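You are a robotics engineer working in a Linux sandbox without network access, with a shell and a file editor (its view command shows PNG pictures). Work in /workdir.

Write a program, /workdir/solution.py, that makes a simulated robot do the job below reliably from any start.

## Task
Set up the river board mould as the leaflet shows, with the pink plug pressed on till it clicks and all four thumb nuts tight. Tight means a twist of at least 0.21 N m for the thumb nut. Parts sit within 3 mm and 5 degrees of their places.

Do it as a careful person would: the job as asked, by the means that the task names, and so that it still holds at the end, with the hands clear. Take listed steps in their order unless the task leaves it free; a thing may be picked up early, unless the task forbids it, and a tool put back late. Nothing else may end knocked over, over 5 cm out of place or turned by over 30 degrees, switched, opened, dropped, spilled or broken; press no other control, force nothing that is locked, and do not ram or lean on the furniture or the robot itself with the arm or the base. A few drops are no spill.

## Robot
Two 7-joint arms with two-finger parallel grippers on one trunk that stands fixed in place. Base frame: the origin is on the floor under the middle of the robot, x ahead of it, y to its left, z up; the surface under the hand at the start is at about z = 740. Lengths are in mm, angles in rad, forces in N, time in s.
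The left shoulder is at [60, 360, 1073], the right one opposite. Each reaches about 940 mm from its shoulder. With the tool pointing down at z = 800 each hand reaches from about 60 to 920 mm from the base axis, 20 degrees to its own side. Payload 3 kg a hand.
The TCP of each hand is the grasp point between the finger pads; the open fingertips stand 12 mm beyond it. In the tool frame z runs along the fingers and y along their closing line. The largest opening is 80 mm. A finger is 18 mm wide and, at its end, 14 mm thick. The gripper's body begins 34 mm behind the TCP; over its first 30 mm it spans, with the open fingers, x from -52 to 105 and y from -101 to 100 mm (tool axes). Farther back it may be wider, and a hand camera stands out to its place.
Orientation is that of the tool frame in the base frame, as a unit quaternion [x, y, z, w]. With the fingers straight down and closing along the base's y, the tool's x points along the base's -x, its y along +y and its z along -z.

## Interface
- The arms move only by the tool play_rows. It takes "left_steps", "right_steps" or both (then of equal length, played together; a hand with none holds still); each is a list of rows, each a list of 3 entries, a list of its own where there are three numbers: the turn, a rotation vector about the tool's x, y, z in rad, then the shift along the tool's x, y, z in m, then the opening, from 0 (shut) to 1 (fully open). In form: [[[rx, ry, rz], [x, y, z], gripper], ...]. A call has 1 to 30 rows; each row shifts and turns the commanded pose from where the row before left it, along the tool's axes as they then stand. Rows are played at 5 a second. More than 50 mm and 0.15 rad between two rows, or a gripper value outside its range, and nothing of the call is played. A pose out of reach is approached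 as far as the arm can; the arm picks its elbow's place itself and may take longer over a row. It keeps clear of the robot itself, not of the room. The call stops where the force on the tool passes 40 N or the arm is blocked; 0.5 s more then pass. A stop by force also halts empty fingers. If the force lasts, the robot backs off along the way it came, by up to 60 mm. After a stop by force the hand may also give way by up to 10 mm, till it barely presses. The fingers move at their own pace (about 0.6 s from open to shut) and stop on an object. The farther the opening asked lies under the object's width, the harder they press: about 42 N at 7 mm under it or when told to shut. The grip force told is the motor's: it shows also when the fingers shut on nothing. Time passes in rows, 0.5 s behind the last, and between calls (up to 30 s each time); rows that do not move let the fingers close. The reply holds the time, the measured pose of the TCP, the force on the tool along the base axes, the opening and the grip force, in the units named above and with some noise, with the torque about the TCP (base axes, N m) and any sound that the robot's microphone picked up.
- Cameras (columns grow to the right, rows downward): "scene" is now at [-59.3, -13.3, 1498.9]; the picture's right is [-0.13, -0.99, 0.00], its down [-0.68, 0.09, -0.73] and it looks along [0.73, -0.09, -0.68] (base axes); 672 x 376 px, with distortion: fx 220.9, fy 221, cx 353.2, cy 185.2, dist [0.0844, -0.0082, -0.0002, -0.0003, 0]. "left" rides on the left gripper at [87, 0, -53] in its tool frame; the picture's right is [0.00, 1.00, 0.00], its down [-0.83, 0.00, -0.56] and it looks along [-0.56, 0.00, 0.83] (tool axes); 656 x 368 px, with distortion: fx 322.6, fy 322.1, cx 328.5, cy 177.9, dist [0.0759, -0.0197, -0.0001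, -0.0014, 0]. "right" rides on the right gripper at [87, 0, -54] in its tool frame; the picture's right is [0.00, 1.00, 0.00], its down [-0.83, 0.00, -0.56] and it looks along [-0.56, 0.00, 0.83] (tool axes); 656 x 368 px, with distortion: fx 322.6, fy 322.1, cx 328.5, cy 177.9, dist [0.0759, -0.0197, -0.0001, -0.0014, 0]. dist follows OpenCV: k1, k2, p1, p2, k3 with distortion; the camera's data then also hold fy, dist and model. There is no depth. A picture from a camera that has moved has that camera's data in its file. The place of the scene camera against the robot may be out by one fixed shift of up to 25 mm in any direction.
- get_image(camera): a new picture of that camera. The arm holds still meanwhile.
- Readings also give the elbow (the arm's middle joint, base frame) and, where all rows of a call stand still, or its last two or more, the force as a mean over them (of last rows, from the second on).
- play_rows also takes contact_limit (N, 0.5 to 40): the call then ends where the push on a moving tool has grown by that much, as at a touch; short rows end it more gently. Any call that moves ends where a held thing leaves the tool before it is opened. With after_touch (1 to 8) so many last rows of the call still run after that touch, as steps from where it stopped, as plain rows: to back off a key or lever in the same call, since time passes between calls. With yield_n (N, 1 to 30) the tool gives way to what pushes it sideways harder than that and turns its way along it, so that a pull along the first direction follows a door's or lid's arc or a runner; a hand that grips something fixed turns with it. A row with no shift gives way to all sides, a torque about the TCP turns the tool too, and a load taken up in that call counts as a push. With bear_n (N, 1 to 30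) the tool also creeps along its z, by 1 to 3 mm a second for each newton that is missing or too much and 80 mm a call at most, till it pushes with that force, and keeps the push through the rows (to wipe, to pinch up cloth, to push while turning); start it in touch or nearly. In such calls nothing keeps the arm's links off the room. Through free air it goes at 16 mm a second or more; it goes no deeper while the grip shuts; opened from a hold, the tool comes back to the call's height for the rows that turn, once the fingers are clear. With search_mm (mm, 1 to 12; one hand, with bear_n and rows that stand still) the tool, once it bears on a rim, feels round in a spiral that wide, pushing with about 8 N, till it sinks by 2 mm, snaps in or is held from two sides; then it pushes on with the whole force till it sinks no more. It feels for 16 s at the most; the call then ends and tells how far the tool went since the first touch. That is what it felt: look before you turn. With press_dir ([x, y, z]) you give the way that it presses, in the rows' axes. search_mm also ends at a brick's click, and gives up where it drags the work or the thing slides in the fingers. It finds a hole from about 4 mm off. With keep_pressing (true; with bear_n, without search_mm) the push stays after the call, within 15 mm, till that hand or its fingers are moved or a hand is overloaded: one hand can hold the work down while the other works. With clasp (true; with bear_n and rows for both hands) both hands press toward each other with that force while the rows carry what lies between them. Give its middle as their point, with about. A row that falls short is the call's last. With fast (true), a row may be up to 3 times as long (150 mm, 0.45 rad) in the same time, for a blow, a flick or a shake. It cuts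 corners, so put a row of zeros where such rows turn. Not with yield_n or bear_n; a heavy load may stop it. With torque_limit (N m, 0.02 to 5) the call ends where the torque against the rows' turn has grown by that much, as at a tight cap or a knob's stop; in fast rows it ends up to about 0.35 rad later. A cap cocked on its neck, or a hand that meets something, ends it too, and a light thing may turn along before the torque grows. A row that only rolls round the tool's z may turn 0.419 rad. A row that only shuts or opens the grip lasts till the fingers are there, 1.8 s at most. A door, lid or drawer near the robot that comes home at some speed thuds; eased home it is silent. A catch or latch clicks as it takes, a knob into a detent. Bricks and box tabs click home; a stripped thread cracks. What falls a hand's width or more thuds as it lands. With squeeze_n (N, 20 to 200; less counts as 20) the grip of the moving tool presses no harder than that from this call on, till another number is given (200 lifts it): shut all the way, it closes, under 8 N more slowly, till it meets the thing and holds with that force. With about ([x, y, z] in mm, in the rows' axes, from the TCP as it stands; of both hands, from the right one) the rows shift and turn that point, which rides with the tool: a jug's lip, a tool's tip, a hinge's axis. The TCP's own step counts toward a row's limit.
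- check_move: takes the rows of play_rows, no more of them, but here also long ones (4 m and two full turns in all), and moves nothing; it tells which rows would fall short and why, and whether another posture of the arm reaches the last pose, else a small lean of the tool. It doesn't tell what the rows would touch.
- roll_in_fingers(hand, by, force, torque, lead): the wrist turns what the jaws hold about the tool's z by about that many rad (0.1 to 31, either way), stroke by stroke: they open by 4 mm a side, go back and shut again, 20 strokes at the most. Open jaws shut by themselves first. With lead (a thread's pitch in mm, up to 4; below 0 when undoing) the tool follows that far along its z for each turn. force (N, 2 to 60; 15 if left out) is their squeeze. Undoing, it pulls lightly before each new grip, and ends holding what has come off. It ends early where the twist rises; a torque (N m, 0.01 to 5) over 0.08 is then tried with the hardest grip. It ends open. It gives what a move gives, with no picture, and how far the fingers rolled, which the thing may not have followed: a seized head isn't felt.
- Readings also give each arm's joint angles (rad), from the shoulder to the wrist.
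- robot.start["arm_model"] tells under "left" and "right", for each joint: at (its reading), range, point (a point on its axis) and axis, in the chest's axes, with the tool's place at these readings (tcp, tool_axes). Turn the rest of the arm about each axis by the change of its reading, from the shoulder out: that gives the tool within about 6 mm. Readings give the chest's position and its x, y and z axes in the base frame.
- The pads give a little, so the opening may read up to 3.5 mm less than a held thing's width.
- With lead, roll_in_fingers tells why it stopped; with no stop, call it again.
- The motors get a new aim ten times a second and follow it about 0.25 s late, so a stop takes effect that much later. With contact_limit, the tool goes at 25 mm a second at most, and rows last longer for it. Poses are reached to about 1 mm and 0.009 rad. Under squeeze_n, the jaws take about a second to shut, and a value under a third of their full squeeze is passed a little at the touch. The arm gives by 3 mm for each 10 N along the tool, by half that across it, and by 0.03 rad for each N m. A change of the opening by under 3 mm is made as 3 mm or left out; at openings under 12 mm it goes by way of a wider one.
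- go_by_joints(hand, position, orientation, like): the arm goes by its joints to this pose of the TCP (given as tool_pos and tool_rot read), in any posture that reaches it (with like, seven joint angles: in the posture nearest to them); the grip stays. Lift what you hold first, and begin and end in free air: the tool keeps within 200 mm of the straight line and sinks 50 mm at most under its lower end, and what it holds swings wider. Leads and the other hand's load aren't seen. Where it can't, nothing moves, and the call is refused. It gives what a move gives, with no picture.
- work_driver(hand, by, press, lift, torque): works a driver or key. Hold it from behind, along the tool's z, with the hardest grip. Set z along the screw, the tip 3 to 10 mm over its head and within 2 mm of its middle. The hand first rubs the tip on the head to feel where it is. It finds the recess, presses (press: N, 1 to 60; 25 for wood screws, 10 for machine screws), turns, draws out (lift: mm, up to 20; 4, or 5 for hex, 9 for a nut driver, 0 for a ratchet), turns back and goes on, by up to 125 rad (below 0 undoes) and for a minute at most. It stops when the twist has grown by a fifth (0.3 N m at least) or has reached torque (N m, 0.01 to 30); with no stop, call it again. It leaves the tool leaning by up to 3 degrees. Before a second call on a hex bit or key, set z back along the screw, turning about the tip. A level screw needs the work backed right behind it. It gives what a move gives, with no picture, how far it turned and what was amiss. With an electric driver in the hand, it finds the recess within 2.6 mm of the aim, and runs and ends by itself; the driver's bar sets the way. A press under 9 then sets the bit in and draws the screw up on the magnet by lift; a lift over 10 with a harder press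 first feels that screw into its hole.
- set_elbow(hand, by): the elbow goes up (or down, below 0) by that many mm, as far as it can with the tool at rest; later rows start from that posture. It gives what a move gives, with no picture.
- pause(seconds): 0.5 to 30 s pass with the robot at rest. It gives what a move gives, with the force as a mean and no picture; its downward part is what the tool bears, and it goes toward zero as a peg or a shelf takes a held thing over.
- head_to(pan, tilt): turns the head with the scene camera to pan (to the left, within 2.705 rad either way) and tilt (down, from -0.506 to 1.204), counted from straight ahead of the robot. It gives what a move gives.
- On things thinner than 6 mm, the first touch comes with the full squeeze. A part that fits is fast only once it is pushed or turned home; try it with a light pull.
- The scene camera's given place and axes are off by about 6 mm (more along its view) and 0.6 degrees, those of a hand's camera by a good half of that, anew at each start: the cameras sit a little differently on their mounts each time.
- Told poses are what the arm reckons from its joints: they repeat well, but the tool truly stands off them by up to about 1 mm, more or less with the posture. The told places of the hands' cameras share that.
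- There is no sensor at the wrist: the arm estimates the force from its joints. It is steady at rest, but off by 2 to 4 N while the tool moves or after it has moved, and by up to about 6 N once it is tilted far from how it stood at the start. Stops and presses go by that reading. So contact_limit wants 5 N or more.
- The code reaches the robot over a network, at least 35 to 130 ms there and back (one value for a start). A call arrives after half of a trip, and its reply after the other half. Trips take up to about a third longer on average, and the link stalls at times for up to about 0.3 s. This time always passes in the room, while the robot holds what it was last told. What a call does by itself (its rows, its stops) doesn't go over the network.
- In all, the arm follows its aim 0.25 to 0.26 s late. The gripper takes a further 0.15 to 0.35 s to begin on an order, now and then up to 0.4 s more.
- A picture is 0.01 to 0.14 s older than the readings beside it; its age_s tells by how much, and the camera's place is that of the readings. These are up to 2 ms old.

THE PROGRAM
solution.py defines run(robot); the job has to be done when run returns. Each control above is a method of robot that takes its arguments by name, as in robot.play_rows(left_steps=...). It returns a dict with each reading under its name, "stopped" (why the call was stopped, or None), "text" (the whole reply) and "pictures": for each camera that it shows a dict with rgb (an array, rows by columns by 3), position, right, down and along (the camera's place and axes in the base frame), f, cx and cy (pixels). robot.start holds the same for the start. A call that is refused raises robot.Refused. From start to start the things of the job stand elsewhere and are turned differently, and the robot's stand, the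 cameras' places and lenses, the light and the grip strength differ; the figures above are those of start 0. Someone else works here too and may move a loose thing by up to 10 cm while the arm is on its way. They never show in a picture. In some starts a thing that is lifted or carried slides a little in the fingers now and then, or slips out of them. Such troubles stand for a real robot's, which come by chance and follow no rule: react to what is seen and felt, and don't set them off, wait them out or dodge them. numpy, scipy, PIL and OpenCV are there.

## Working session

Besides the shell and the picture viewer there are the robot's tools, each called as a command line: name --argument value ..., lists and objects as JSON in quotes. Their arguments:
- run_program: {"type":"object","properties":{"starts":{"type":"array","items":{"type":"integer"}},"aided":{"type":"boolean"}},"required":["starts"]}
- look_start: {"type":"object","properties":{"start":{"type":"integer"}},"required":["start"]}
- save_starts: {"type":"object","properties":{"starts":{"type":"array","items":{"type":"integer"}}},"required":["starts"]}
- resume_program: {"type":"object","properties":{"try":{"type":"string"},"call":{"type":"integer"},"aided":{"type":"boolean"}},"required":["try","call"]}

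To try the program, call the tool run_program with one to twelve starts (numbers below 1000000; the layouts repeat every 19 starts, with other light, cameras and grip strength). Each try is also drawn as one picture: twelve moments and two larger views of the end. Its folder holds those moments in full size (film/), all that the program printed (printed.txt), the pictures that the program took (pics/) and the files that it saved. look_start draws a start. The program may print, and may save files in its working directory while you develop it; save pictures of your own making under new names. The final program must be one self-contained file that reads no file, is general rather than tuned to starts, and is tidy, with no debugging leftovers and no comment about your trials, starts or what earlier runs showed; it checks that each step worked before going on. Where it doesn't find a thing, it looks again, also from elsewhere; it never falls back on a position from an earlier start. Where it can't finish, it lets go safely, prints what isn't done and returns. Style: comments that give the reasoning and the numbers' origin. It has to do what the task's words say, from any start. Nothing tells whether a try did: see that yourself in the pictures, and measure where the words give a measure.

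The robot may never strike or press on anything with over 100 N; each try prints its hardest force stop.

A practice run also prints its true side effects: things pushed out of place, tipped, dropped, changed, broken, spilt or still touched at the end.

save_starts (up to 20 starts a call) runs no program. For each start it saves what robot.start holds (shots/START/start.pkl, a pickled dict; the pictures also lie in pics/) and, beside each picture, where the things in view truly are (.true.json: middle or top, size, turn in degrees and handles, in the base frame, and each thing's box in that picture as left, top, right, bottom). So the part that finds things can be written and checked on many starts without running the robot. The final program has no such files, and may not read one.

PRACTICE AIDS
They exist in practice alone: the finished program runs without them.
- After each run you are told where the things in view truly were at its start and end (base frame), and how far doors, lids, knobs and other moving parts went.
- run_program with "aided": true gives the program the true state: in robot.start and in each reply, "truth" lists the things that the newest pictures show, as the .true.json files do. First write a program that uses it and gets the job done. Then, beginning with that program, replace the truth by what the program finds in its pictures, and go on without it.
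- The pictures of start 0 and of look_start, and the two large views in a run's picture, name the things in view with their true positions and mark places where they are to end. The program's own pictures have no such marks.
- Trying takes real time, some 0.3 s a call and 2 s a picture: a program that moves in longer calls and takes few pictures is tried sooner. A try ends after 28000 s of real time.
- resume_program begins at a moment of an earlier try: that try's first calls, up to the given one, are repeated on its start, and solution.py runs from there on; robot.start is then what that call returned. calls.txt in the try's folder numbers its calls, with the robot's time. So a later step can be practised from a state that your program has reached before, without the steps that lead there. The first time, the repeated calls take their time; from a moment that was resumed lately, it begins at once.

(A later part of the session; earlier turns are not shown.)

```bash
cd /workdir; cat src/30_vision.py src/35_search.py
```

```text
# ---------------------------------------------------------------- seeing
# Things are measured by fitting their models to the edges in the hand cameras' pictures.

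class View:
    """A picture with the pose at which it was taken: the tool's, or else the head camera's."""

    def __init__(self, arm, picture):
        self.arm = arm
        if arm:
            self.tool, self.fingers = arm.tool, finger_shape(round(arm.gap), 1.0)
        else:
            axes = [picture[axis] for axis in ("right", "down", "along")]
            self.tool = pose(np.transpose(axes), picture["position"])
        self.focal = np.array([picture["f"], picture["fy"]])
        self.centre = np.array([picture["cx"], picture["cy"]])
        self.lens = picture["dist"]
        self.image = cv2.GaussianBlur(picture["rgb"].astype(np.float32), (0, 0), 0.7)
        self.size = np.array(self.image.shape[1::-1])
        self.nudge = np.eye(4)              # this posture's own error, where it is known

    @property
    def camera(self):
        return self.tool @ self.nudge @ self.arm.mount if self.arm else self.tool

    def project(self, points):
        """Pixels of points in the base frame; far off the picture for those it cannot show."""
        local = carry(inverse(self.camera), points)
        depth = np.maximum(local[..., 2], 1.0)
        x, y = np.clip(local[..., 0] / depth, -1.5, 1.5), np.clip(local[..., 1] / depth, -1.5, 1.5)
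        k1, k2, p1, p2, k3 = self.lens
        r2 = x * x + y * y
        gain = 1 + r2 * (k1 + r2 * (k2 + r2 * k3))
        bent = np.stack([x * gain + 2 * p1 * x * y + p2 * (r2 + 2 * x * x),
                         y * gain + 2 * p2 * x * y + p1 * (r2 + 2 * y * y)], axis=-1)
        return bent * self.focal + self.centre

    def contains(self, pixels, border=5):
        return np.all((pixels > border) & (pixels < self.size - border), axis=-1)

    def sample(self, pixels):
        pixels = pixels.astype(np.float32)
        colours = cv2.remap(self.image, pixels[..., 0], pixels[..., 1], cv2.INTER_LINEAR,
                            borderMode=cv2.BORDER_REPLICATE)
        return colours * self.arm.gain if self.arm else colours

    def shows(self, points, thing, others):
        """Which points on a thing are not hidden by itself, the fingers or other things."""
        eye = self.camera[:3, 3]
        into = inverse(thing.pose)
        shown = ~thing.shape.hides(carry(into, eye), carry(into, points), -0.4)
        # An edge close beside another thing's outline is as good as hidden, but one that only
        # touches that thing is not: so the others are grown and the points drawn toward the eye.
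        drawn = points + 3 * unit(eye - points)
        for shape, frame in [(self.fingers, self.tool)] + [
                (other.shape, other.pose) for other in others if other is not thing]:
            into = inverse(frame)
            shown &= ~shape.hides(carry(into, eye), carry(into, drawn), 0.6)
        return shown


class Profiles:
    """The picture's edge strength across each visible edge sample of a thing."""

    STEP = 0.5                              # px between the values of a profile
    FAINT = 7.0                             # grey levels a px; the grain stays under that

    def __init__(self, view, thing, others, reach):
        eye = view.camera[:3, 3]
        edges = thing.shape.seen_from(carry(inverse(thing.pose), eye))
        edges = edges[view.contains(view.project(carry(thing.pose, edges[:, 0])))]
        points, vectors = carry(thing.pose, edges[:, 0]), edges[:, 1:6] @ thing.pose[:3, :3].T
        pixels = view.project(points)
        tangent = unit(view.project(points + 0.1 * vectors[:, 0]) - pixels)
        normal = tangent[:, ::-1] * [1, -1]
        keep = view.shows(points, thing, others)
        for face in (1, 2):                 # the two edges of a face seen edge on run together
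            width = abs(dot(view.project(points + vectors[:, face + 2]) - pixels, normal))
            keep &= (width > 3) | (width < 0.7) | (dot(vectors[:, face], eye - points) < 0)
        edges, points, pixels, tangent, normal = (
            values[keep] for values in (edges, points, pixels, tangent, normal))
        self.view, self.count, self.points, self.local = view, len(points), points, edges[:, 0]
        # px across the edge for a mm of shift along each base axis, and for a twist of the thing
        self.rate = np.stack([dot(view.project(points + 0.05 * axis) - pixels, normal) / 0.05
                              for axis in np.eye(3)], axis=-1)
        self.jacobian = self.twist_rate(thing.pose)
        # The models are good to a tenth of a millimetre, which counts close to the camera.
        self.slack = np.hypot(edges[:, 6, 0], 0.1) * norm(self.rate, axis=1)
        half = int(reach / self.STEP) + 2
        self.offsets = np.arange(-half, half + 1) * self.STEP
        self.strength = np.zeros((self.count, len(self.offsets)), np.float32)
        if self.count:
            line = pixels[:, None] + normal[:, None] * self.offsets[:, None]
            colours = sum(view.sample(line + k * tangent[:, None]) for k in (-1, 0, 1)) / 3
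            self.strength[:, 1:-1] = norm(colours[:, 2:] - colours[:, :-2], axis=2)

    def twist_rate(self, frame):
        """px across each edge for a twist of the thing in the axes of a frame."""
        rate = self.rate @ frame[:3, :3]
        return np.c_[rate, np.cross(carry(inverse(frame), self.points), rate)]

    def peaks(self):
        """From 0 to 1 at the strength's peaks: a strong edge counts little more than a fair one."""
        strength = self.strength
        top = (strength >= np.roll(strength, 1, 1)) & (strength >= np.roll(strength, -1, 1))
        return top * strength ** 2 / (strength ** 2 + (1.5 * self.FAINT) ** 2)

    def nearest(self, width):
        """The offset in px of the best edge near each sample, and its weight in a fit."""
        merit = self.peaks() * np.sqrt(self.strength) * np.exp(-0.5 * (self.offsets / width) ** 2)
        rows, best = np.arange(self.count), merit[:, 2:-2].argmax(axis=1) + 2
        before, peak, after = (self.strength[rows, best + k] for k in (-1, 0, 1))
        bend = np.minimum(before - 2 * peak + after, -1e-3)
        offset = self.offsets[best] + self.STEP * np.clip(0.5 * (before - after) / bend, -1, 1)
        variance = 0.3 ** 2 + self.slack ** 2 + (0.6 * self.FAINT / (peak + 0.1)) ** 2
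        weight = (merit[rows, best] > 0) / variance / (1 + (offset / width) ** 2 / variance) ** 2
        self.found = (peak > 0.7 * self.FAINT) & (abs(offset) < 1.2 + self.slack)
        return offset, weight / 4           # neighbouring samples share their errors


def best_twist(jacobian, peaks, spread):
    """The twist, within the spread, that lays the most edge samples on their profiles' peaks."""
    every = 1 + len(peaks) // 600
    jacobian, peaks = jacobian[::every] * spread / Profiles.STEP, peaks[::every].astype(np.float32)
    rows, middle = np.arange(len(peaks)), peaks.shape[1] // 2
    # Samples of a kind that is rare (the ends of a long part) count for more than the many others.
    share = dot(jacobian @ inverse(jacobian.T @ jacobian + np.eye(6)), jacobian)
    weight = np.sqrt(share) / np.sqrt(share).sum()

    def scores(trials, blur):
        kernel = np.exp(-0.5 * (np.arange(-12, 13) * Profiles.STEP / blur) ** 2)
        widened = np.max([np.roll(peaks, k - 12, 1) * v for k, v in enumerate(kernel)], axis=0)
        columns = np.clip(np.rint(trials @ jacobian.T).astype(int) + middle, 0, 2 * middle)
        return widened[rows, columns] @ weight - 0.004 * dot(trials, trials)

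    # From coarse to fine: each round scatters new trials about the best of the last.
    random = np.random.default_rng(0)
    trials = np.vstack([np.zeros(6), random.normal(size=(2500, 6)) * 1.2])
    for blur, keep in ((2.0, 60), (1.4, 30), (1.0, 15), (0.8, 1)):
        best = trials[np.argsort(-scores(trials, blur))[:keep]]
        scatter = inverse(jacobian.T @ jacobian / len(rows) / (3 * blur) ** 2 + 3 * np.eye(6))
        trials = np.vstack([best, best[random.integers(keep, size=1200)]
                            + random.multivariate_normal(np.zeros(6), scatter, 1200)])
    return best[0] * spread


def adjust(twists, spreads, terms):
    """One least-squares step for some twists, each expected to lie within its spread.

    A term holds the numbers of the twists that it depends on, the px across some edges for these
    twists, and the edges' offsets and weights.
    """
    scale = spreads.ravel()
    matrix, vector = np.eye(scale.size), -twists.ravel() / scale
    for numbers, jacobian, offset, weight in terms:
        index = np.add.outer(6 * np.array(numbers), np.arange(6)).ravel()
        jacobian = jacobian * scale[index]
        matrix[np.ix_(index, index)] += jacobian.T * weight @ jacobian
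        vector[index] += jacobian.T @ (weight * offset)
    return twists + spreads * np.linalg.solve(matrix, vector).reshape(-1, 6)


class Fit:
    """The motion that lays the edges of a group of things on those in some views.

    The spread says how far off the group may be: shifts and turns along the axes of the frame
    (the first thing's, if none is given). The other things have a little play against the first.
    The support is the share of the models' edges that the pictures then show.
    """

    PLAY = 0.3                              # mm; the holes are 0.6 to 2 mm wider than the studs

    def __init__(self, group, views, others, spread, frame=None):
        frame = group[0].pose if frame is None else frame
        others = [other for other in others if other not in group]
        spreads = np.array([spread] + [
            np.array([1, 1, 0.5, 1e-3, 1e-3, 2 / thing.kind.size[0] if thing.kind.period else 1e-6])
            * self.PLAY * (1e-3 if thing is group[0] else 1) for thing in group])
        twists = np.zeros_like(spreads)
        self.support, self.views = 0.0, 0

        def place():
            self.twist = twists[0]
            self.motion = frame @ from_twist(self.twist) @ inverse(frame)
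            self.poses = [self.motion @ thing.pose @ from_twist(own)
                          for thing, own in zip(group, twists[1:])]
            self.pose = self.poses[0]

        def measure(reach):
            place()
            trial = [Thing(thing.kind, where) for thing, where in zip(group, self.poses)]
            profiles = [(number, Profiles(view, thing, trial + others, reach))
                        for view in views for number, thing in enumerate(trial, 1)]
            return [(number, p, p.twist_rate(self.motion @ frame))
                    for number, p in profiles if p.count]

        seen = measure(1)
        if seen:
            jacobian = np.vstack([rate for _, _, rate in seen])
            wander = norm(jacobian * spread, axis=1).max()
            peaks = np.vstack([p.peaks() for _, p, _ in measure(min(3 * wander + 6, 60))])
            twists[0] = best_twist(jacobian, peaks, spreads[0])
        for width in (2.0, 1.5, 1.2, 1.0):
            seen = measure(3)
            if not seen:
                break
            terms = [((0, number), np.c_[rate, p.jacobian], *p.nearest(width))
                     for number, p, rate in seen]
            twists = adjust(twists, spreads, terms)
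            found = np.hstack([p.found for _, p, _ in seen])
            sharp = np.hstack([1 / (1 + 2 * p.slack) for _, p, _ in seen])
            self.support = found @ sharp / sharp.sum()
            self.views = len({p.view for _, p, _ in seen if p.count > 15})
        place()


def lying(kind, mm, degrees, height=0.6):
    """The spread of a thing that lies flat."""
    return [mm, mm, height, 0.05 * DEG, 0.05 * DEG, degrees * DEG if kind.period else 1e-6]


def plain(fit, kind):
    """Whether a thing is plainly there. A long part fits half its edges even when it has been
    moved along itself; a small shiny one may lose half of them to the glare."""
    return fit.support > (0.7 if kind.period else 0.4)


def calibrate(views, things, widths):
    """Finds how the cameras sit on the hands, together with the poses of things that lie flat.

    From differently turned views the things agree only if the mounts are right. Each view may be
    off by the arm's own error in that posture; the things share one error in height.
    """
    arms = list(dict.fromkeys(view.arm for view in views))
    blocks = arms + views + things + ["height"]
    # The robot's description has the mounts off by 4 mm and the arm by up to 1 mm.
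    spreads = np.array([[4, 4, 4, DEG, DEG, DEG]] * len(arms)
                       + [[0.4, 0.4, 0.4, 0.08 * DEG, 0.08 * DEG, 0.08 * DEG]] * len(views)
                       + [[10, 10, 0.1, 1e-4, 1e-4, 5 * DEG]] * len(things)
                       + [[1e-3, 1e-3, 10, 1e-5, 1e-5, 1e-5]])
    twists = np.zeros((len(blocks), 6))
    twists[:len(arms + views)] = ([to_twist(inverse(MOUNT) @ arm.mount) for arm in arms]
                                  + [to_twist(view.nudge) for view in views])
    first = [thing.pose for thing in things]
    for width in widths:
        terms = []
        for view, thing in itertools.product(views, things):
            guess = thing.pose
            if width > 3:                   # far off as yet: let this view find the thing by itself
                thing.pose = Fit([thing], [view], things, [5, 5, 4, 1e-3, 1e-3, DEG]).pose
            p = Profiles(view, thing, things, 3)
            if p.count:
                offset, weight = p.nearest(min(width, 2))
                offset += dot(p.rate, p.points - carry(guess, p.local))
                terms.append(([blocks.index(block) for block in (view.arm, view, thing, "height")],
                              np.c_[-p.twist_rate(view.camera), -p.twist_rate(view.tool),
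                                    p.jacobian, p.twist_rate(np.eye(4))], offset, weight))
            thing.pose = guess
        twists = adjust(twists, spreads, terms)
        change = dict(zip(blocks, map(from_twist, twists)))
        for arm in arms:
            arm.mount = MOUNT @ change[arm]
        for view in views:
            view.nudge = change[view]
        for thing, frame in zip(things, first):
            thing.pose = shift(0, 0, change["height"][2, 3]) @ frame @ change[thing]
# ---------------------------------------------------------------- finding
# The pictures are laid onto the level plane of a part's top. Only what truly lies in that plane
# falls on the same spot in all of them, and there the top's outline and hue are looked for.

MAT_THICKNESS = 12
SEARCH = (330, 620)                         # how far from the base parts are looked for, along x, y


def plan_view(views, plane, xs, ys, kind):
    """For each cell of a plane: its edge's doubled angle as a vector, and how near its hue is."""
    points = carry(plane, np.stack([*np.meshgrid(xs, ys), np.zeros((len(ys), len(xs)))], axis=-1))
    total, seen = np.zeros((len(ys), len(xs), 3), np.float32), 0
    for view in views:
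        pixels = view.project(points)
        colours = np.log(view.sample(pixels) + 5)
        dy, dx = np.gradient(colours, axis=(0, 1))
        edge = np.dstack([dot(dx, dx) - dot(dy, dy), 2 * dot(dx, dy)])
        edge /= norm(edge, axis=2, keepdims=True) + 0.07 ** 2     # a step of 7 % counts half
        miss = (colours[..., ::2] - colours[..., 1:2] - kind.hue) / kind.hue_spread
        distance = norm(points - view.camera[:3, 3], axis=2)      # near views are the sharp ones
        weight = (view.contains(pixels) * distance ** -4)[..., None]
        total += weight * np.dstack([edge, np.exp(-0.5 * dot(miss, miss))])
        seen += weight
    return total / (seen + 1e-20)


def candidates(kind, views, ground, half_size, cell, count):
    """The likeliest poses of a part that lies on a level ground, with their scores up to 1."""
    edges = kind.shape.edges
    edges = edges[(abs(edges[:, 1, 2]) < 0.1) & (edges[:, 2, 2] > -0.5)]
    top = np.median(edges[:, 0, 2])
    edges = edges[abs(edges[:, 0, 2] - top) < 1]
    radius = norm(edges[:, 0, :2], axis=1).max()
    reach = int(radius / cell) + 2
    xs, ys = (cell * np.arange(-half // cell - reach, half // cell + reach) for half in half_size)
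    plan = plan_view(views, ground @ shift(0, 0, top), xs, ys, kind).astype(np.float32)
    xs, ys = xs[reach:-reach], ys[reach:-reach]
    yaws = np.arange(0, kind.period or 1e-6, 2 * cell / radius)
    best, best_yaw = np.zeros((2, len(ys), len(xs)), np.float32)
    for yaw in yaws:
        points, out = (carry(turn(0, 0, yaw), v) for v in (edges[:, 0], np.cross(edges[:, 1], UP)))
        template = np.zeros((2 * reach + 1, 2 * reach + 1, 3), np.float32)
        for channel, where, value in ((0, points, out[:, 0] ** 2 - out[:, 1] ** 2),
                                      (1, points, 2 * out[:, 0] * out[:, 1]),
                                      (2, points - 1.5 * cell * out, 1)):
            column, row = np.rint(where[:, :2].T / cell).astype(int) + reach
            np.add.at(template[..., channel], (row, column), value / len(edges) / 2)
        score = cv2.matchTemplate(plan, template, cv2.TM_CCORR)
        best_yaw[score > best] = yaw
        best = np.maximum(best, score)
    rows, columns = np.nonzero((best > 0) & (best == cv2.dilate(best, np.ones((7, 7)))))
    found = [(best[i, j], ground @ level(xs[j], ys[i], 0, best_yaw[i, j]))
             for i, j in zip(rows, columns)]
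    return sorted(found, key=lambda candidate: -candidate[0])[:count]


def fits_between(thing, others, overlap=1.5):
    """Whether a thing can lie where it seems to, and is not one of the others seen again."""
    return all(other.distance(thing.shape, thing.pose) > -overlap
               and (other.kind is not thing.kind or norm((other.pose - thing.pose)[:3, 3]) > 10)
               for other in others)


def both_ways(kind, frame):
    """A rough outline does not tell a part from the same part turned round."""
    return [Thing(kind, frame @ turn(0, 0, yaw)) for yaw in kind.facings]


def find(kind, count, views, mat, known):
    """Up to so many parts of a kind on the mat, beside the things that are known.

    Bars and washers may lie on sticks. A part counts only if its whole model fits two views or
    more: its score and its support, each up to 1, have to average three quarters.
    """
    fits = []
    for height in (STICK.size[2], 0) if kind in (BAR, WASHER) else (0,):
        ground = mat @ shift(0, 0, height)
        for score, frame in candidates(kind, views, ground, SEARCH, 2, count + 14):
            if score > 0.45 and fits_between(Thing(kind, frame), known):
                for guess in both_ways(kind, frame):
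                    fit = Fit([guess], views, known, lying(kind, 1.5, 1, 1.5))
                    fits.append((score + fit.support * (fit.views > 1), Thing(kind, fit.pose)))
    found = []
    for merit, thing in sorted(fits, key=lambda fit: -fit[0]):
        if merit > 1.5 and len(found) < count and fits_between(thing, known + found):
            found.append(thing)
    return found


def find_fallen(kind, views, mat, known):
    """A part that has fallen off the mat or onto other things, where it may lean; or None."""
    grounds = [mat @ shift(0, 0, height) for height in np.arange(-MAT_THICKNESS, BAR_TOP + 2, 5)]
    cell = 3 if kind.period else 2
    guesses = [(score, frame) for ground in grounds
               for score, frame in candidates(kind, views, ground, SEARCH, cell, 12)
               if fits_between(Thing(kind, frame), known, 6)]
    # A long part may have one end on a ledge, such as the mat's edge.
    lean = np.arctan((MAT_THICKNESS + 2) / kind.size[0]) if kind.period else 12 * DEG
    spread = np.array([2.5, 2.5, 3, 10 * DEG, lean, 2 * DEG if kind.period else 1e-6])
    best, most = None, 0.7
    for _, frame in sorted(guesses, key=lambda guess: -guess[0])[:16]:
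        for thing in both_ways(kind, frame):
            for share in (1, 0.6, 0.3):
                fit = Fit([thing], views, known, share * spread)
                thing.pose = fit.pose
            if lean_of(thing.pose) < 0.3 * lean:        # too little to tell from lying flat
                thing.pose = level(*thing.pose[:3, 3], yaw_of(thing.pose))
            if fit.support > most and fit.views > 1 and fits_between(thing, known):
                best, most = thing, fit.support
    return best
```

```bash
cd /workdir; cat src/40_arm.py src/50_plan.py src/60_bench.py
```

```text
# ---------------------------------------------------------------- the arms

DOWN = pose(np.diag([-1.0, 1.0, -1.0]))     # fingers down, closing along y
FULL_OPENING = 80.0
ROW_MM, ROW_RAD = 40.0, 0.13                # under the 50 mm and 0.15 rad that a row may have
LOADED_MM = 25.0                            # a row with a part in the hand
SETTLE_ROWS = 2                             # with a call's last 0.5 s, time to come to rest
STRETCH = 709.0                             # shoulder to wrist; the arm gives up at 715
# The hand camera as the robot's description gives it: right, down, along and place.
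MOUNT = pose(Rotation.from_matrix([[0, -0.827, -0.562], [1, 0, 0], [0, -0.562, 0.827]])
             .as_matrix(), (86.6, 0, -53.3))


class Trouble(Exception):
    """A step that could not be done."""


def upright(position, yaw, tilt=0.0):
    """A tool pose; a tilt above 0 lifts the camera and makes it look more steeply down."""
    return level(*position, yaw) @ turn(0, tilt, 0) @ DOWN


class Arm:
    def __init__(self, robot, name):
        self.robot, self.name = robot, name
        self.side = 1 if name == "left" else -1
        model, chest = robot.start["arm_model"][name], robot.start["chest position"]
        self.shoulder = np.add(chest, model["point"][1])
        wrist = np.array(model["tool_axes"]) @ np.subtract(model["point"][5], model["tcp"])
        self.wrist_out, self.wrist_back = norm(wrist[:2]), -wrist[2]
        # The last joint reads 0 with the camera toward the shoulder; the arms are mirrored.
        self.roll_range = sorted(self.side * np.array(model["range"][6]))
        self.mount = MOUNT
        self.gain = np.ones(3, np.float32)  # evens out the camera's brightness and colour cast
        self.snapped = False                # whether the microphone has heard a push fit go home
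        self.read(robot.start)
        self.load = None                    # the move whose thing it holds
        self.aim = self.tool                # rows count from the commanded pose, so track it
        self.opening = min(self.gap, FULL_OPENING)
        self.home = upright(self.shoulder + [380, 90 * self.side, -40], 0)
        self.first_joints = self.joints

    def read(self, reply):
        rotation = Rotation.from_quat(reply[self.name + "_tool_rot"]).as_matrix()
        self.tool = pose(rotation, reply[self.name + "_tool_pos"])
        self.gap = reply[self.name + "_finger_gap"]
        self.joints = list(reply[self.name + "_joint angles"])
        self.snapped |= "snap" in reply["text"]
        return reply

    # -- reach

    def posture(self, tools):
        """How far the wrist is from the shoulder, and the last joint's angle, at tool poses."""
        to_shoulder = self.shoulder - tools[..., :3, 3]
        x, y, z = np.einsum("...ij,...i->j...", tools[..., :3, :3], to_shoulder)
        middle = np.mean(self.roll_range)
        return (np.hypot(np.hypot(x, y) - self.wrist_out, z + self.wrist_back),
                middle + wrap(np.arctan2(y, x) - middle))

    def strain(self, tools):
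        """0 for an easy pose, rising to 1 at the limits of reach; above 1 is out of reach."""
        stretch, roll = self.posture(tools)
        spare = np.minimum(roll - self.roll_range[0], self.roll_range[1] - roll)
        return np.max([0 * roll, 1 + (stretch - STRETCH) / 25, 1 + (5 - spare / DEG) / 15], axis=0)

    @property
    def drift(self):
        """The upper arm's twist: 0 with the elbow straight up. It grows over many moves, till the
        elbow sticks out sideways or a joint comes to its end."""
        return abs(self.joints[2])

    def heading(self, tool):
        """The tool's yaw, unwound the way that the last joint has to go, and its tilt."""
        toward = tool[:2, 3] - self.shoulder[:2]
        natural = np.arctan2(toward[1], toward[0]) + self.posture(tool)[1]
        yaw = natural + wrap(yaw_of(tool @ DOWN) - natural)
        return np.r_[yaw, to_twist(turn(0, 0, -yaw) @ tool @ DOWN)[3:5]]

    def line(self, start, goal, step=ROW_MM):
        """Poses from start to goal, one for each row. A thing that is held level stays level."""
        a, b = (np.r_[frame[:3, 3], self.heading(frame)] for frame in (start, goal))
        count = int(np.ceil(max(norm((b - a)[:3]) / step, norm((b - a)[3:]) / ROW_RAD, 1e-6)))
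        return [level(*p[:4]) @ turn(p[4], p[5], 0) @ DOWN
                for p in np.linspace(a, b, count + 1)[1:]]

    # -- moves

    def play(self, poses, **options):
        """Plays one row for each pose and tells why they were stopped, if they were."""
        for first in range(0, len(poses), 30):
            rows, start = [], self.aim
            for frame in poses[first:first + 30]:
                twist = to_twist(inverse(self.aim) @ frame)
                rows.append([twist[3:].tolist(), (twist[:3] / 1000).tolist(),
                             float(self.opening / FULL_OPENING)])
                self.aim = frame
            reply = self.read(self.robot.play_rows(**{self.name + "_steps": rows}, **options))
            stopped = reply["stopped"]
            if stopped and "on the row's line" in stopped:
                way = unit(self.aim[:3, 3] - start[:3, 3])
                self.aim = shift(*way * dot(way, self.tool[:3, 3] - start[:3, 3])) @ start
            elif stopped or "bear_n" in options:
                self.aim = self.tool
            if stopped and "left the tool" in stopped:
                raise Trouble(f"the part slipped out of the {self.name} hand")
            if stopped:
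                return stopped
        return None

    def glide(self, *goals, step=ROW_MM, settle=SETTLE_ROWS, **options):
        """Goes through the goals in straight lines and comes to rest at the last."""
        poses = [self.aim]
        for goal in goals:
            poses += self.line(poses[-1], goal, step)
        return self.play(poses[1:] + poses[-1:] * settle, **options)

    def move(self, *goals, exact=False):
        """A move through free air, corrected by the pose that the arm then tells.

        The joints stick and slip, so half a millimetre is as exact as it gets.
        """
        step = LOADED_MM if self.load else ROW_MM
        stopped = self.glide(*goals, step=step)
        for _ in range(4):
            miss = to_twist(inverse(goals[-1]) @ self.tool)
            if stopped or (norm(miss[:2]) < (0.5 if exact else 2) and abs(miss[2]) < 2
                           and norm(miss[3:]) < (0.25 if exact else 0.6) * DEG):
                break
            self.aim = self.tool
            stopped = self.glide(goals[-1], step=step)
        if stopped or norm(self.tool[:3, 3] - goals[-1][:3, 3]) > 3.5:
            raise Trouble(f"the {self.name} hand did not get where it should: {stopped}")

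    def centre(self, goal):
        """Takes out the sideways lag that the arm gathers on a long way down."""
        for _ in range(2):
            miss = (goal - self.tool)[:2, 3]
            if norm(miss) > 0.7:
                self.glide(shift(*miss, 0) @ self.aim)

    def go_home(self):
        """Goes out of the way, and there takes up the posture that it had at first."""
        if not np.allclose(self.aim, self.home, atol=3):
            self.move(self.home)
        if self.drift > 0.3:
            with contextlib.suppress(self.robot.Refused):     # then the posture has to do as it is
                self.read(self.robot.go_by_joints(
                    hand=self.name, position=self.home[:3, 3].tolist(), like=self.first_joints,
                    orientation=Rotation.from_matrix(self.home[:3, :3]).as_quat().tolist()))
                self.aim = self.tool

    def wiggle(self, depth):
        """Sinks along a small rosette, so that a part finds a gap that it just misses.

        A radius of 1.4 mm is a little more than the arm takes up before its joints move at all.
        """
        angles = np.arange(11) * 150 * DEG
        corners = np.r_[0, 1.4 * np.exp(1j * angles), 0]
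        shares = np.linspace(0, 1, 25)[1:]
        path = np.interp(shares, np.linspace(0, 1, len(corners)), corners)
        poses = [shift(point.real, point.imag, -depth * share) @ self.aim
                 for point, share in zip(path, shares)]
        self.play(poses + poses[-1:] * SETTLE_ROWS)

    def grip(self, opening):
        self.opening = float(np.clip(opening, 0, FULL_OPENING))
        self.play([self.aim] * 3)

    def roll(self, by, **options):
        reply = self.read(self.robot.roll_in_fingers(hand=self.name, by=by, **options))
        self.aim, self.opening = self.tool, self.gap
        return reply

    def look_at(self, point, distance, yaw, tilt):
        """Looks at a point from a distance, or as near to that as the arm reaches with ease."""
        inward = unit((self.shoulder - point) * [1, 1, 0])
        for short, lean in itertools.product(range(0, 400, 30), (0, -10, 10, -20, 20)):
            tool = upright((0, 0, 0), yaw, tilt + lean * DEG)
            tool[:3, 3] = point + short * inward - carry(tool @ self.mount, [0, 0, distance])
            if self.strain(tool) < 0.9:
                self.move(tool)
                break
        return self.look()

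    def look(self):
        self.view = View(self, self.robot.get_image(camera=self.name)["pictures"][self.name])
        return self.view
# ---------------------------------------------------------------- choosing a grip

ROOM = 1.5                                  # the least room between the hand and anything
HOVER = ROOM + 0.6                          # a height at which the fingertips surely have that
TAKING, LEAVING = 10.0, 6.0                 # the opening beyond a part's width
CARRY = 135.0                               # the TCP over the mat: a held wall clears the studs
TILTS = np.arange(-25, 31, 5) * DEG


class Hold:
    """A way to hold a part from above, across its width, at a place x along it.

    The hand may tilt about its closing line, which reaches farther; it grips less well then.
    """

    def __init__(self, kind, x, tip, tilt, yaw):
        def span(half):
            outline = kind.shape.edges[:, 0]
            return outline[abs(outline[:, 0] - x) < half, 1]

        self.width, contact = np.ptp(span(PAD)), (max(tip, 0) + kind.size[2]) / 2
        self.taking, self.leaving = self.width + TAKING, self.width + LEAVING
        centre = (x, span(PAD).min() + self.width / 2, contact)
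        self.x, self.tilt, self.lowest = x, tilt, tip - PAD * abs(np.sin(tilt))
        self.tool = upright(centre, yaw, tilt) @ shift(0, 0, (contact - tip) / np.cos(tilt) - TIP)
        # Where the fingertips reach under the part, it is let go that much over its place.
        self.drop = max(0.0, HOVER - self.lowest)
        # A slab swivels in the fingers where its wavy edge meets only the rim of a pad.
        slant = (self.width - np.ptp(span(4))) * bool(kind.period)
        self.cost = abs(x) / 40 + abs(tilt) / (15 * DEG) + abs(tip - kind.tips[0]) / 6 + 3 * slant

    def holding(self, gap):
        """Whether shut fingers have the part; the pads give by up to 3.5 mm."""
        return -4.5 < gap - self.width < 2


class Touch:
    """Stands in for a hold: the shut fingers hover over the middle of a part's top."""

    taking = leaving = drop = lowest = 0.0

    def __init__(self, kind, tilt, yaw):
        self.tool = (upright((0, 0, kind.size[2] + HOVER), yaw, tilt)
                     @ shift(PAD * np.sign(tilt), 0, -TIP))
        self.cost = abs(tilt) / (15 * DEG)


@functools.lru_cache(maxsize=None)
def holds(kind, farthest=40):
    """More than 40 mm from its middle a long part may droop, so that is only a last resort."""
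    offsets = [x for x in range(-farthest, farthest + 1, 5)
               if not x or (kind.period and abs(x) + PAD < kind.size[0] / 2)]
    ways = list(itertools.product(offsets, kind.tips, TILTS, kind.facings))
    if kind is WASHER:                      # flat on the mat, the pads' lower corners have to do
        ways += [(-6 * np.sign(tilt), kind.tips[1] + PAD * abs(np.sin(tilt)), tilt, 0)
                 for tilt in TILTS if tilt]
    return [Hold(kind, *way) for way in ways]


def touches(kind):
    return [Touch(kind, tilt, yaw) for tilt in TILTS for yaw in np.arange(4) * np.pi / 2]


def has_room(tool, opening, things, floor):
    hand = hand_shape(round(opening))
    nearest_first = sorted(things, key=lambda thing: norm(thing.pose[:3, 3] - tool[:3, 3]))
    return (carry(tool, hand.skin)[:, 2].min() > floor + ROOM
            and all(thing.distance(hand, tool) > ROOM for thing in nearest_first))


class Move:
    """One arm's way to bring a thing from its origin to a goal."""

    def __init__(self, cost, arm, hold, thing, take, leave):
        self.cost, self.arm, self.hold, self.thing = cost, arm, hold, thing
        self.grasp = inverse(thing.pose) @ take     # the tool in the thing's frame, as planned
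        self.held = inverse(self.grasp)             # the thing in the tool's frame, as last seen
        self.origin, self.goal = thing.pose, leave @ self.held
        self.seat = None                            # the goal in the mould's frame, if it is there


def best_move(arms, thing, goal, ways, others, mat):
    """The easiest move of a thing to a goal by one of some holds, or None if there is none."""
    kind, options = thing.kind, []
    for arm in arms:
        ends = []
        for frame, leaving in ((thing.pose, False), (goal, True)):
            tools = np.array([frame @ spin for spin in kind.turns]) @ np.array(
                [shift(0, 0, hold.drop * leaving) @ hold.tool for hold in ways])[:, None]
            raised = tools.copy()
            raised[..., 2, 3] = mat + CARRY
            strain = np.maximum(arm.strain(tools), arm.strain(raised))
            costs = np.where(strain < 1, 1.5 * strain + 0.05 * abs(arm.posture(tools)[1]), np.inf)
            ends.append([[(cost[i], tool[i]) for i in np.argsort(cost) if cost[i] < np.inf]
                         for cost, tool in zip(costs, tools)])
        options += [(hold.cost + takes[0][0] + leaves[0][0], arm, hold, takes, leaves)
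                    for hold, takes, leaves in zip(ways, *ends) if takes and leaves]

    def first_free(poses, opening, frame, allowance=0.0):
        things, floor = others + [Thing(kind, frame)], min(mat, frame[2, 3])
        return next((tool for _, tool in poses
                     if has_room(shift(0, 0, allowance) @ tool, opening, things, floor)), None)

    for cost, arm, hold, takes, leaves in sorted(options, key=lambda option: option[0]):
        # In taking a thing, the fingertips may all but touch what it lies on.
        take = first_free(takes, hold.taking, thing.pose, hold.drop * (hold.lowest > 0))
        leave = None if take is None else first_free(leaves, hold.leaving, goal)
        if leave is not None:
            return Move(cost, arm, hold, thing, take, leave)
    return None
# ---------------------------------------------------------------- the bench

QUARTER = np.pi / 2
SLAB_EDGE = 55.4            # the leaflet draws it at 56; this leaves the walls room to go down
BLOCK_Y = 55.5              # the bars lie at 55; turning the nuts draws the blocks a little inward
SLAB_TOP = PLATE + 20
GROOVE = 116.0
# The leaflet's steps: the part, its places in the mould's frame, the height at which it first
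# meets the pin, stud, groove or walls that guide it, and the heights of sharp ledges on its way.
Step = collections.namedtuple("Step", "kind places entry ledges", defaults=[()])
STEPS = [
    Step(PLUG, [level(*PIN, PLATE)], PLATE + 10),
    Step(WALNUT, [level(max(WALNUT_WIDTHS) / 2 - SLAB_EDGE, 0, PLATE, -QUARTER)], PLATE),
    Step(MAPLE, [level(SLAB_EDGE - max(MAPLE_WIDTHS) / 2, 0, PLATE, -QUARTER)], PLATE),
    Step(LONG_WALL, [level(-67, 0, PLATE, -QUARTER), level(67, 0, PLATE, QUARTER)], STUD_TOP,
         [WALL_TOP]),
    Step(END_WALL, [level(0, y, PLATE) for y in (GROOVE, -GROOVE)], WALL_TOP, [WALL_TOP, SLAB_TOP]),
    Step(BLOCK, [level(0, y, SLAB_TOP) for y in (BLOCK_Y, -BLOCK_Y)], WALL_TOP),
    Step(BAR, [level(0, y, WALL_TOP) for y in (55, -55)], STUD_TOP),
    Step(WASHER, [level(x, y, BAR_TOP) for x, y in STUDS], STUD_TOP),
    Step(NUT, [level(x, y, BAR_TOP + 3) for x, y in STUDS], STUD_TOP),
]
NEEDED = {step.kind: len(step.places) for step in STEPS}
LARGE, SMALL = (LONG_WALL, MAPLE, WALNUT, BAR, END_WALL, BLOCK), (PLUG, NUT, WASHER)
TABLE = 740.0               # about; the robot's description says so
# Each hand's looks over its side of the bench: how far out from the base's middle, from what
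# distance, and the tool's inward yaw and tilt in degrees. They are turned widely against each
# other so that they show every part from several sides and bring out the camera's mount.
LOOKS = [(300, 300, 0, 10), (330, 300, 90, 10), (170, 300, 170, 25), (70, 260, 100, -5),
         (60, 260, -50, 10)]
# From one round of looks to the next they are moved ahead, outward and turned by this much.
# None takes the hand far beyond the kit, since the bench stands in a corner of the room.
ELSEWHERE = [(40, 0, 0), (0, 20, -25), (60, -40, 20), (-50, -20, -10)]


class Bench:
    """What is known of the things on the bench, and the looks that find it out."""

    def __init__(self, robot):
        self.robot = robot
        self.arms = [Arm(robot, name) for name in ("right", "left")]
        self.mould = []     # the base, then the parts that are in their places
        self.loose = []     # the parts that still lie about
        self.fixed = []     # what else the hands have to keep off
        self.fences = None  # how far a hand may go ahead, left and right, in the mould's frame
        self.rounds = itertools.cycle(ELSEWHERE)

    @property
    def frame(self):
        return self.mould[0].pose

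    @property
    def mat(self):
        return self.frame[2, 3] if self.mould else TABLE

    @property
    def parts(self):
        return self.mould + self.loose

    def around(self, thing=None):
        return [other for other in self.parts + self.fixed if other is not thing]

    def missing(self, kind):
        return NEEDED[kind] - sum(thing.kind is kind for thing in self.parts)

    def make_way(self, arm=None):
        """Readies one arm for work, with the other out of its way."""
        for other in self.arms:
            if other is not arm or arm.drift > 0.7:
                other.go_home()

    def look_over(self, looks):
        ahead, aside, turned = next(self.rounds)
        views = []
        for arm in self.arms:
            self.make_way(arm)
            arm.opening = FULL_OPENING
            for out, distance, yaw, tilt in looks:
                point = carry(self.frame, [ahead, arm.side * (out + aside), 20])
                inward = -arm.side * (yaw + turned)
                views.append(arm.look_at(point, distance, inward * DEG, tilt * DEG))
        return views

    def find_base(self):
        """The head camera shows about where the base is; a hand's tells its height by its size."""
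        pictures = self.robot.start["pictures"]
        for pan in (0.0, -0.6, 0.6, None):
            for _, rough in candidates(BASE, [View(None, pictures["scene"])],
                                       shift(600, 0, TABLE), (300, 600), 4, 1):
                arm = self.arms[int(rough[1, 3] > 0)]
                self.make_way(arm)
                view = arm.look_at(rough[:3, 3] + [0, 0, 30], 400, 0, 10 * DEG)
                _, frame = max(
                    (found for z in range(-24, 41, 8) for found in
                     candidates(BASE, [view], shift(*rough[:2, 3], TABLE + z), (90, 90), 3, 1)),
                    key=lambda found: found[0])
                if plain(Fit([Thing(BASE, frame)], [view], [], lying(BASE, 3, 1, 4)), BASE):
                    self.mould = [Thing(BASE, frame)]
                    return view
            if pan is not None:
                self.make_way()
                self.robot.head_to(pan=pan, tilt=0.75)
                pictures = self.robot.get_image(camera="scene")["pictures"]
        raise Trouble("the mould base is not to be seen")

    def balance_colours(self, views):
        """Sets each hand camera's gains by the base, which is white and as yet bare."""
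        spots = carry(self.frame, np.c_[circle(0, 0, 50, 60), np.full(60, PLATE)])[None]
        for arm in self.arms:
            own = [(view, view.project(spots)) for view in views if view.arm is arm]
            colours = np.vstack([view.sample(at)[view.contains(at)] for view, at in own])
            if len(colours):
                arm.gain *= WHITE / np.median(colours, axis=0)

    def survey(self):
        """The first look at everything, which also tells how the hand cameras sit."""
        views = [self.find_base()]
        base = self.mould[0]
        base.pose = base.pose @ turn(0, 0, wrap(yaw_of(base.pose), np.pi) - yaw_of(base.pose))
        views += self.look_over(LOOKS)
        self.balance_colours(views)
        calibrate(views, self.mould, (5, 4, 2, 1.5))
        self.find_mould_anew(views)
        for kinds in (LARGE, SMALL):
            self.find_loose(kinds, views)
            calibrate(views, self.parts, (2, 1.5, 1.2, 1))
        self.note_surroundings(views)
        if any(map(self.missing, NEEDED)):
            self.survey_again()

    def survey_again(self):
        """Keeps what still lies where it was, and looks for the rest."""
        views = self.look_over(LOOKS[:3])
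        self.find_mould_anew(views)
        for thing in list(self.loose):
            fit = Fit([thing], views, self.around(), lying(thing.kind, 1.5, 1))
            thing.pose = fit.pose
            if not plain(fit, thing.kind):
                self.loose.remove(thing)
        self.find_loose(LARGE + SMALL, views)
        if any(map(self.missing, NEEDED)):
            views += self.look_over(LOOKS[2:])
            for kind in filter(self.missing, LARGE + SMALL):
                fallen = find_fallen(kind, views, self.frame, self.parts)
                if fallen:
                    self.loose.append(fallen)
        self.note_surroundings(views)

    def find_mould_anew(self, views):
        """Only the pin tells the base's ends apart, so both ways round are tried."""
        def fit_at(frame):
            group = [thing.moved(frame @ inverse(self.frame)) for thing in self.mould]
            return Fit(group, views, self.loose, lying(BASE, 2, 1))

        for search in (False, True):
            frames = ([frame for _, frame in candidates(BASE, views, self.frame, (130, 130), 2, 3)]
                      if search else [self.frame])
            fit = max((fit_at(frame @ turn(0, 0, flip)) for frame in frames for flip in (0, np.pi)),
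                      key=lambda fit: fit.support)
            if fit.support > 0.75:
                frame = level(*fit.pose[:2, 3], self.mat, yaw_of(fit.pose))
                self.move_mould(frame @ inverse(self.frame))
                return
        raise Trouble("the mould is not to be seen")

    def move_mould(self, motion):
        for thing in self.mould:
            thing.pose = motion @ thing.pose

    def find_loose(self, kinds, views):
        for kind in kinds:
            if self.missing(kind):
                self.loose += find(kind, self.missing(kind), views, self.frame, self.parts)

    def note_surroundings(self, views):
        """The sticks under the washers, and fences round the kit.

        The leaflet leans behind the kit and the room's wall may be beside it; the pictures do not
        tell how far off. So a hand keeps within 100 mm, half its width, of the kit as it lay at
        first. For a part that has come to lie farther out it may go only as far as it has to.
        """
        self.fixed = [thing for thing in self.fixed if thing.kind is STICK]
        for thing in self.loose:
            ground = shift(*thing.pose[:2, 3], self.mat)
            if (thing.kind is WASHER and thing.pose[2, 3] > self.mat + 4
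                    and all(norm(stick.pose[:3, 3] - ground[:3, 3]) > 15 for stick in self.fixed)):
                self.fixed += [Thing(STICK, frame) for _, frame in
                               candidates(STICK, views, ground, (6, 6), 1, 1)]
        first = self.fences is None
        limits = [] if first else [self.fences]
        for thing in self.parts:
            x, y, _ = carry(inverse(self.frame) @ thing.pose, thing.shape.skin).T
            aside = 100 if first or thing.kind.period else 45     # at a round part it can turn
            limits.append([x.max() + 25, y.max() + aside, aside - y.min()])
        self.fences = np.max(limits, axis=0)
        for distance, yaw, lean in zip(self.fences, (0, QUARTER, -QUARTER), (15 * DEG, 0, 0)):
            self.fixed.append(Thing(FENCE, self.frame @ turn(0, 0, yaw) @ shift(distance, 0, 0)
                                    @ turn(0, lean, 0)))
```

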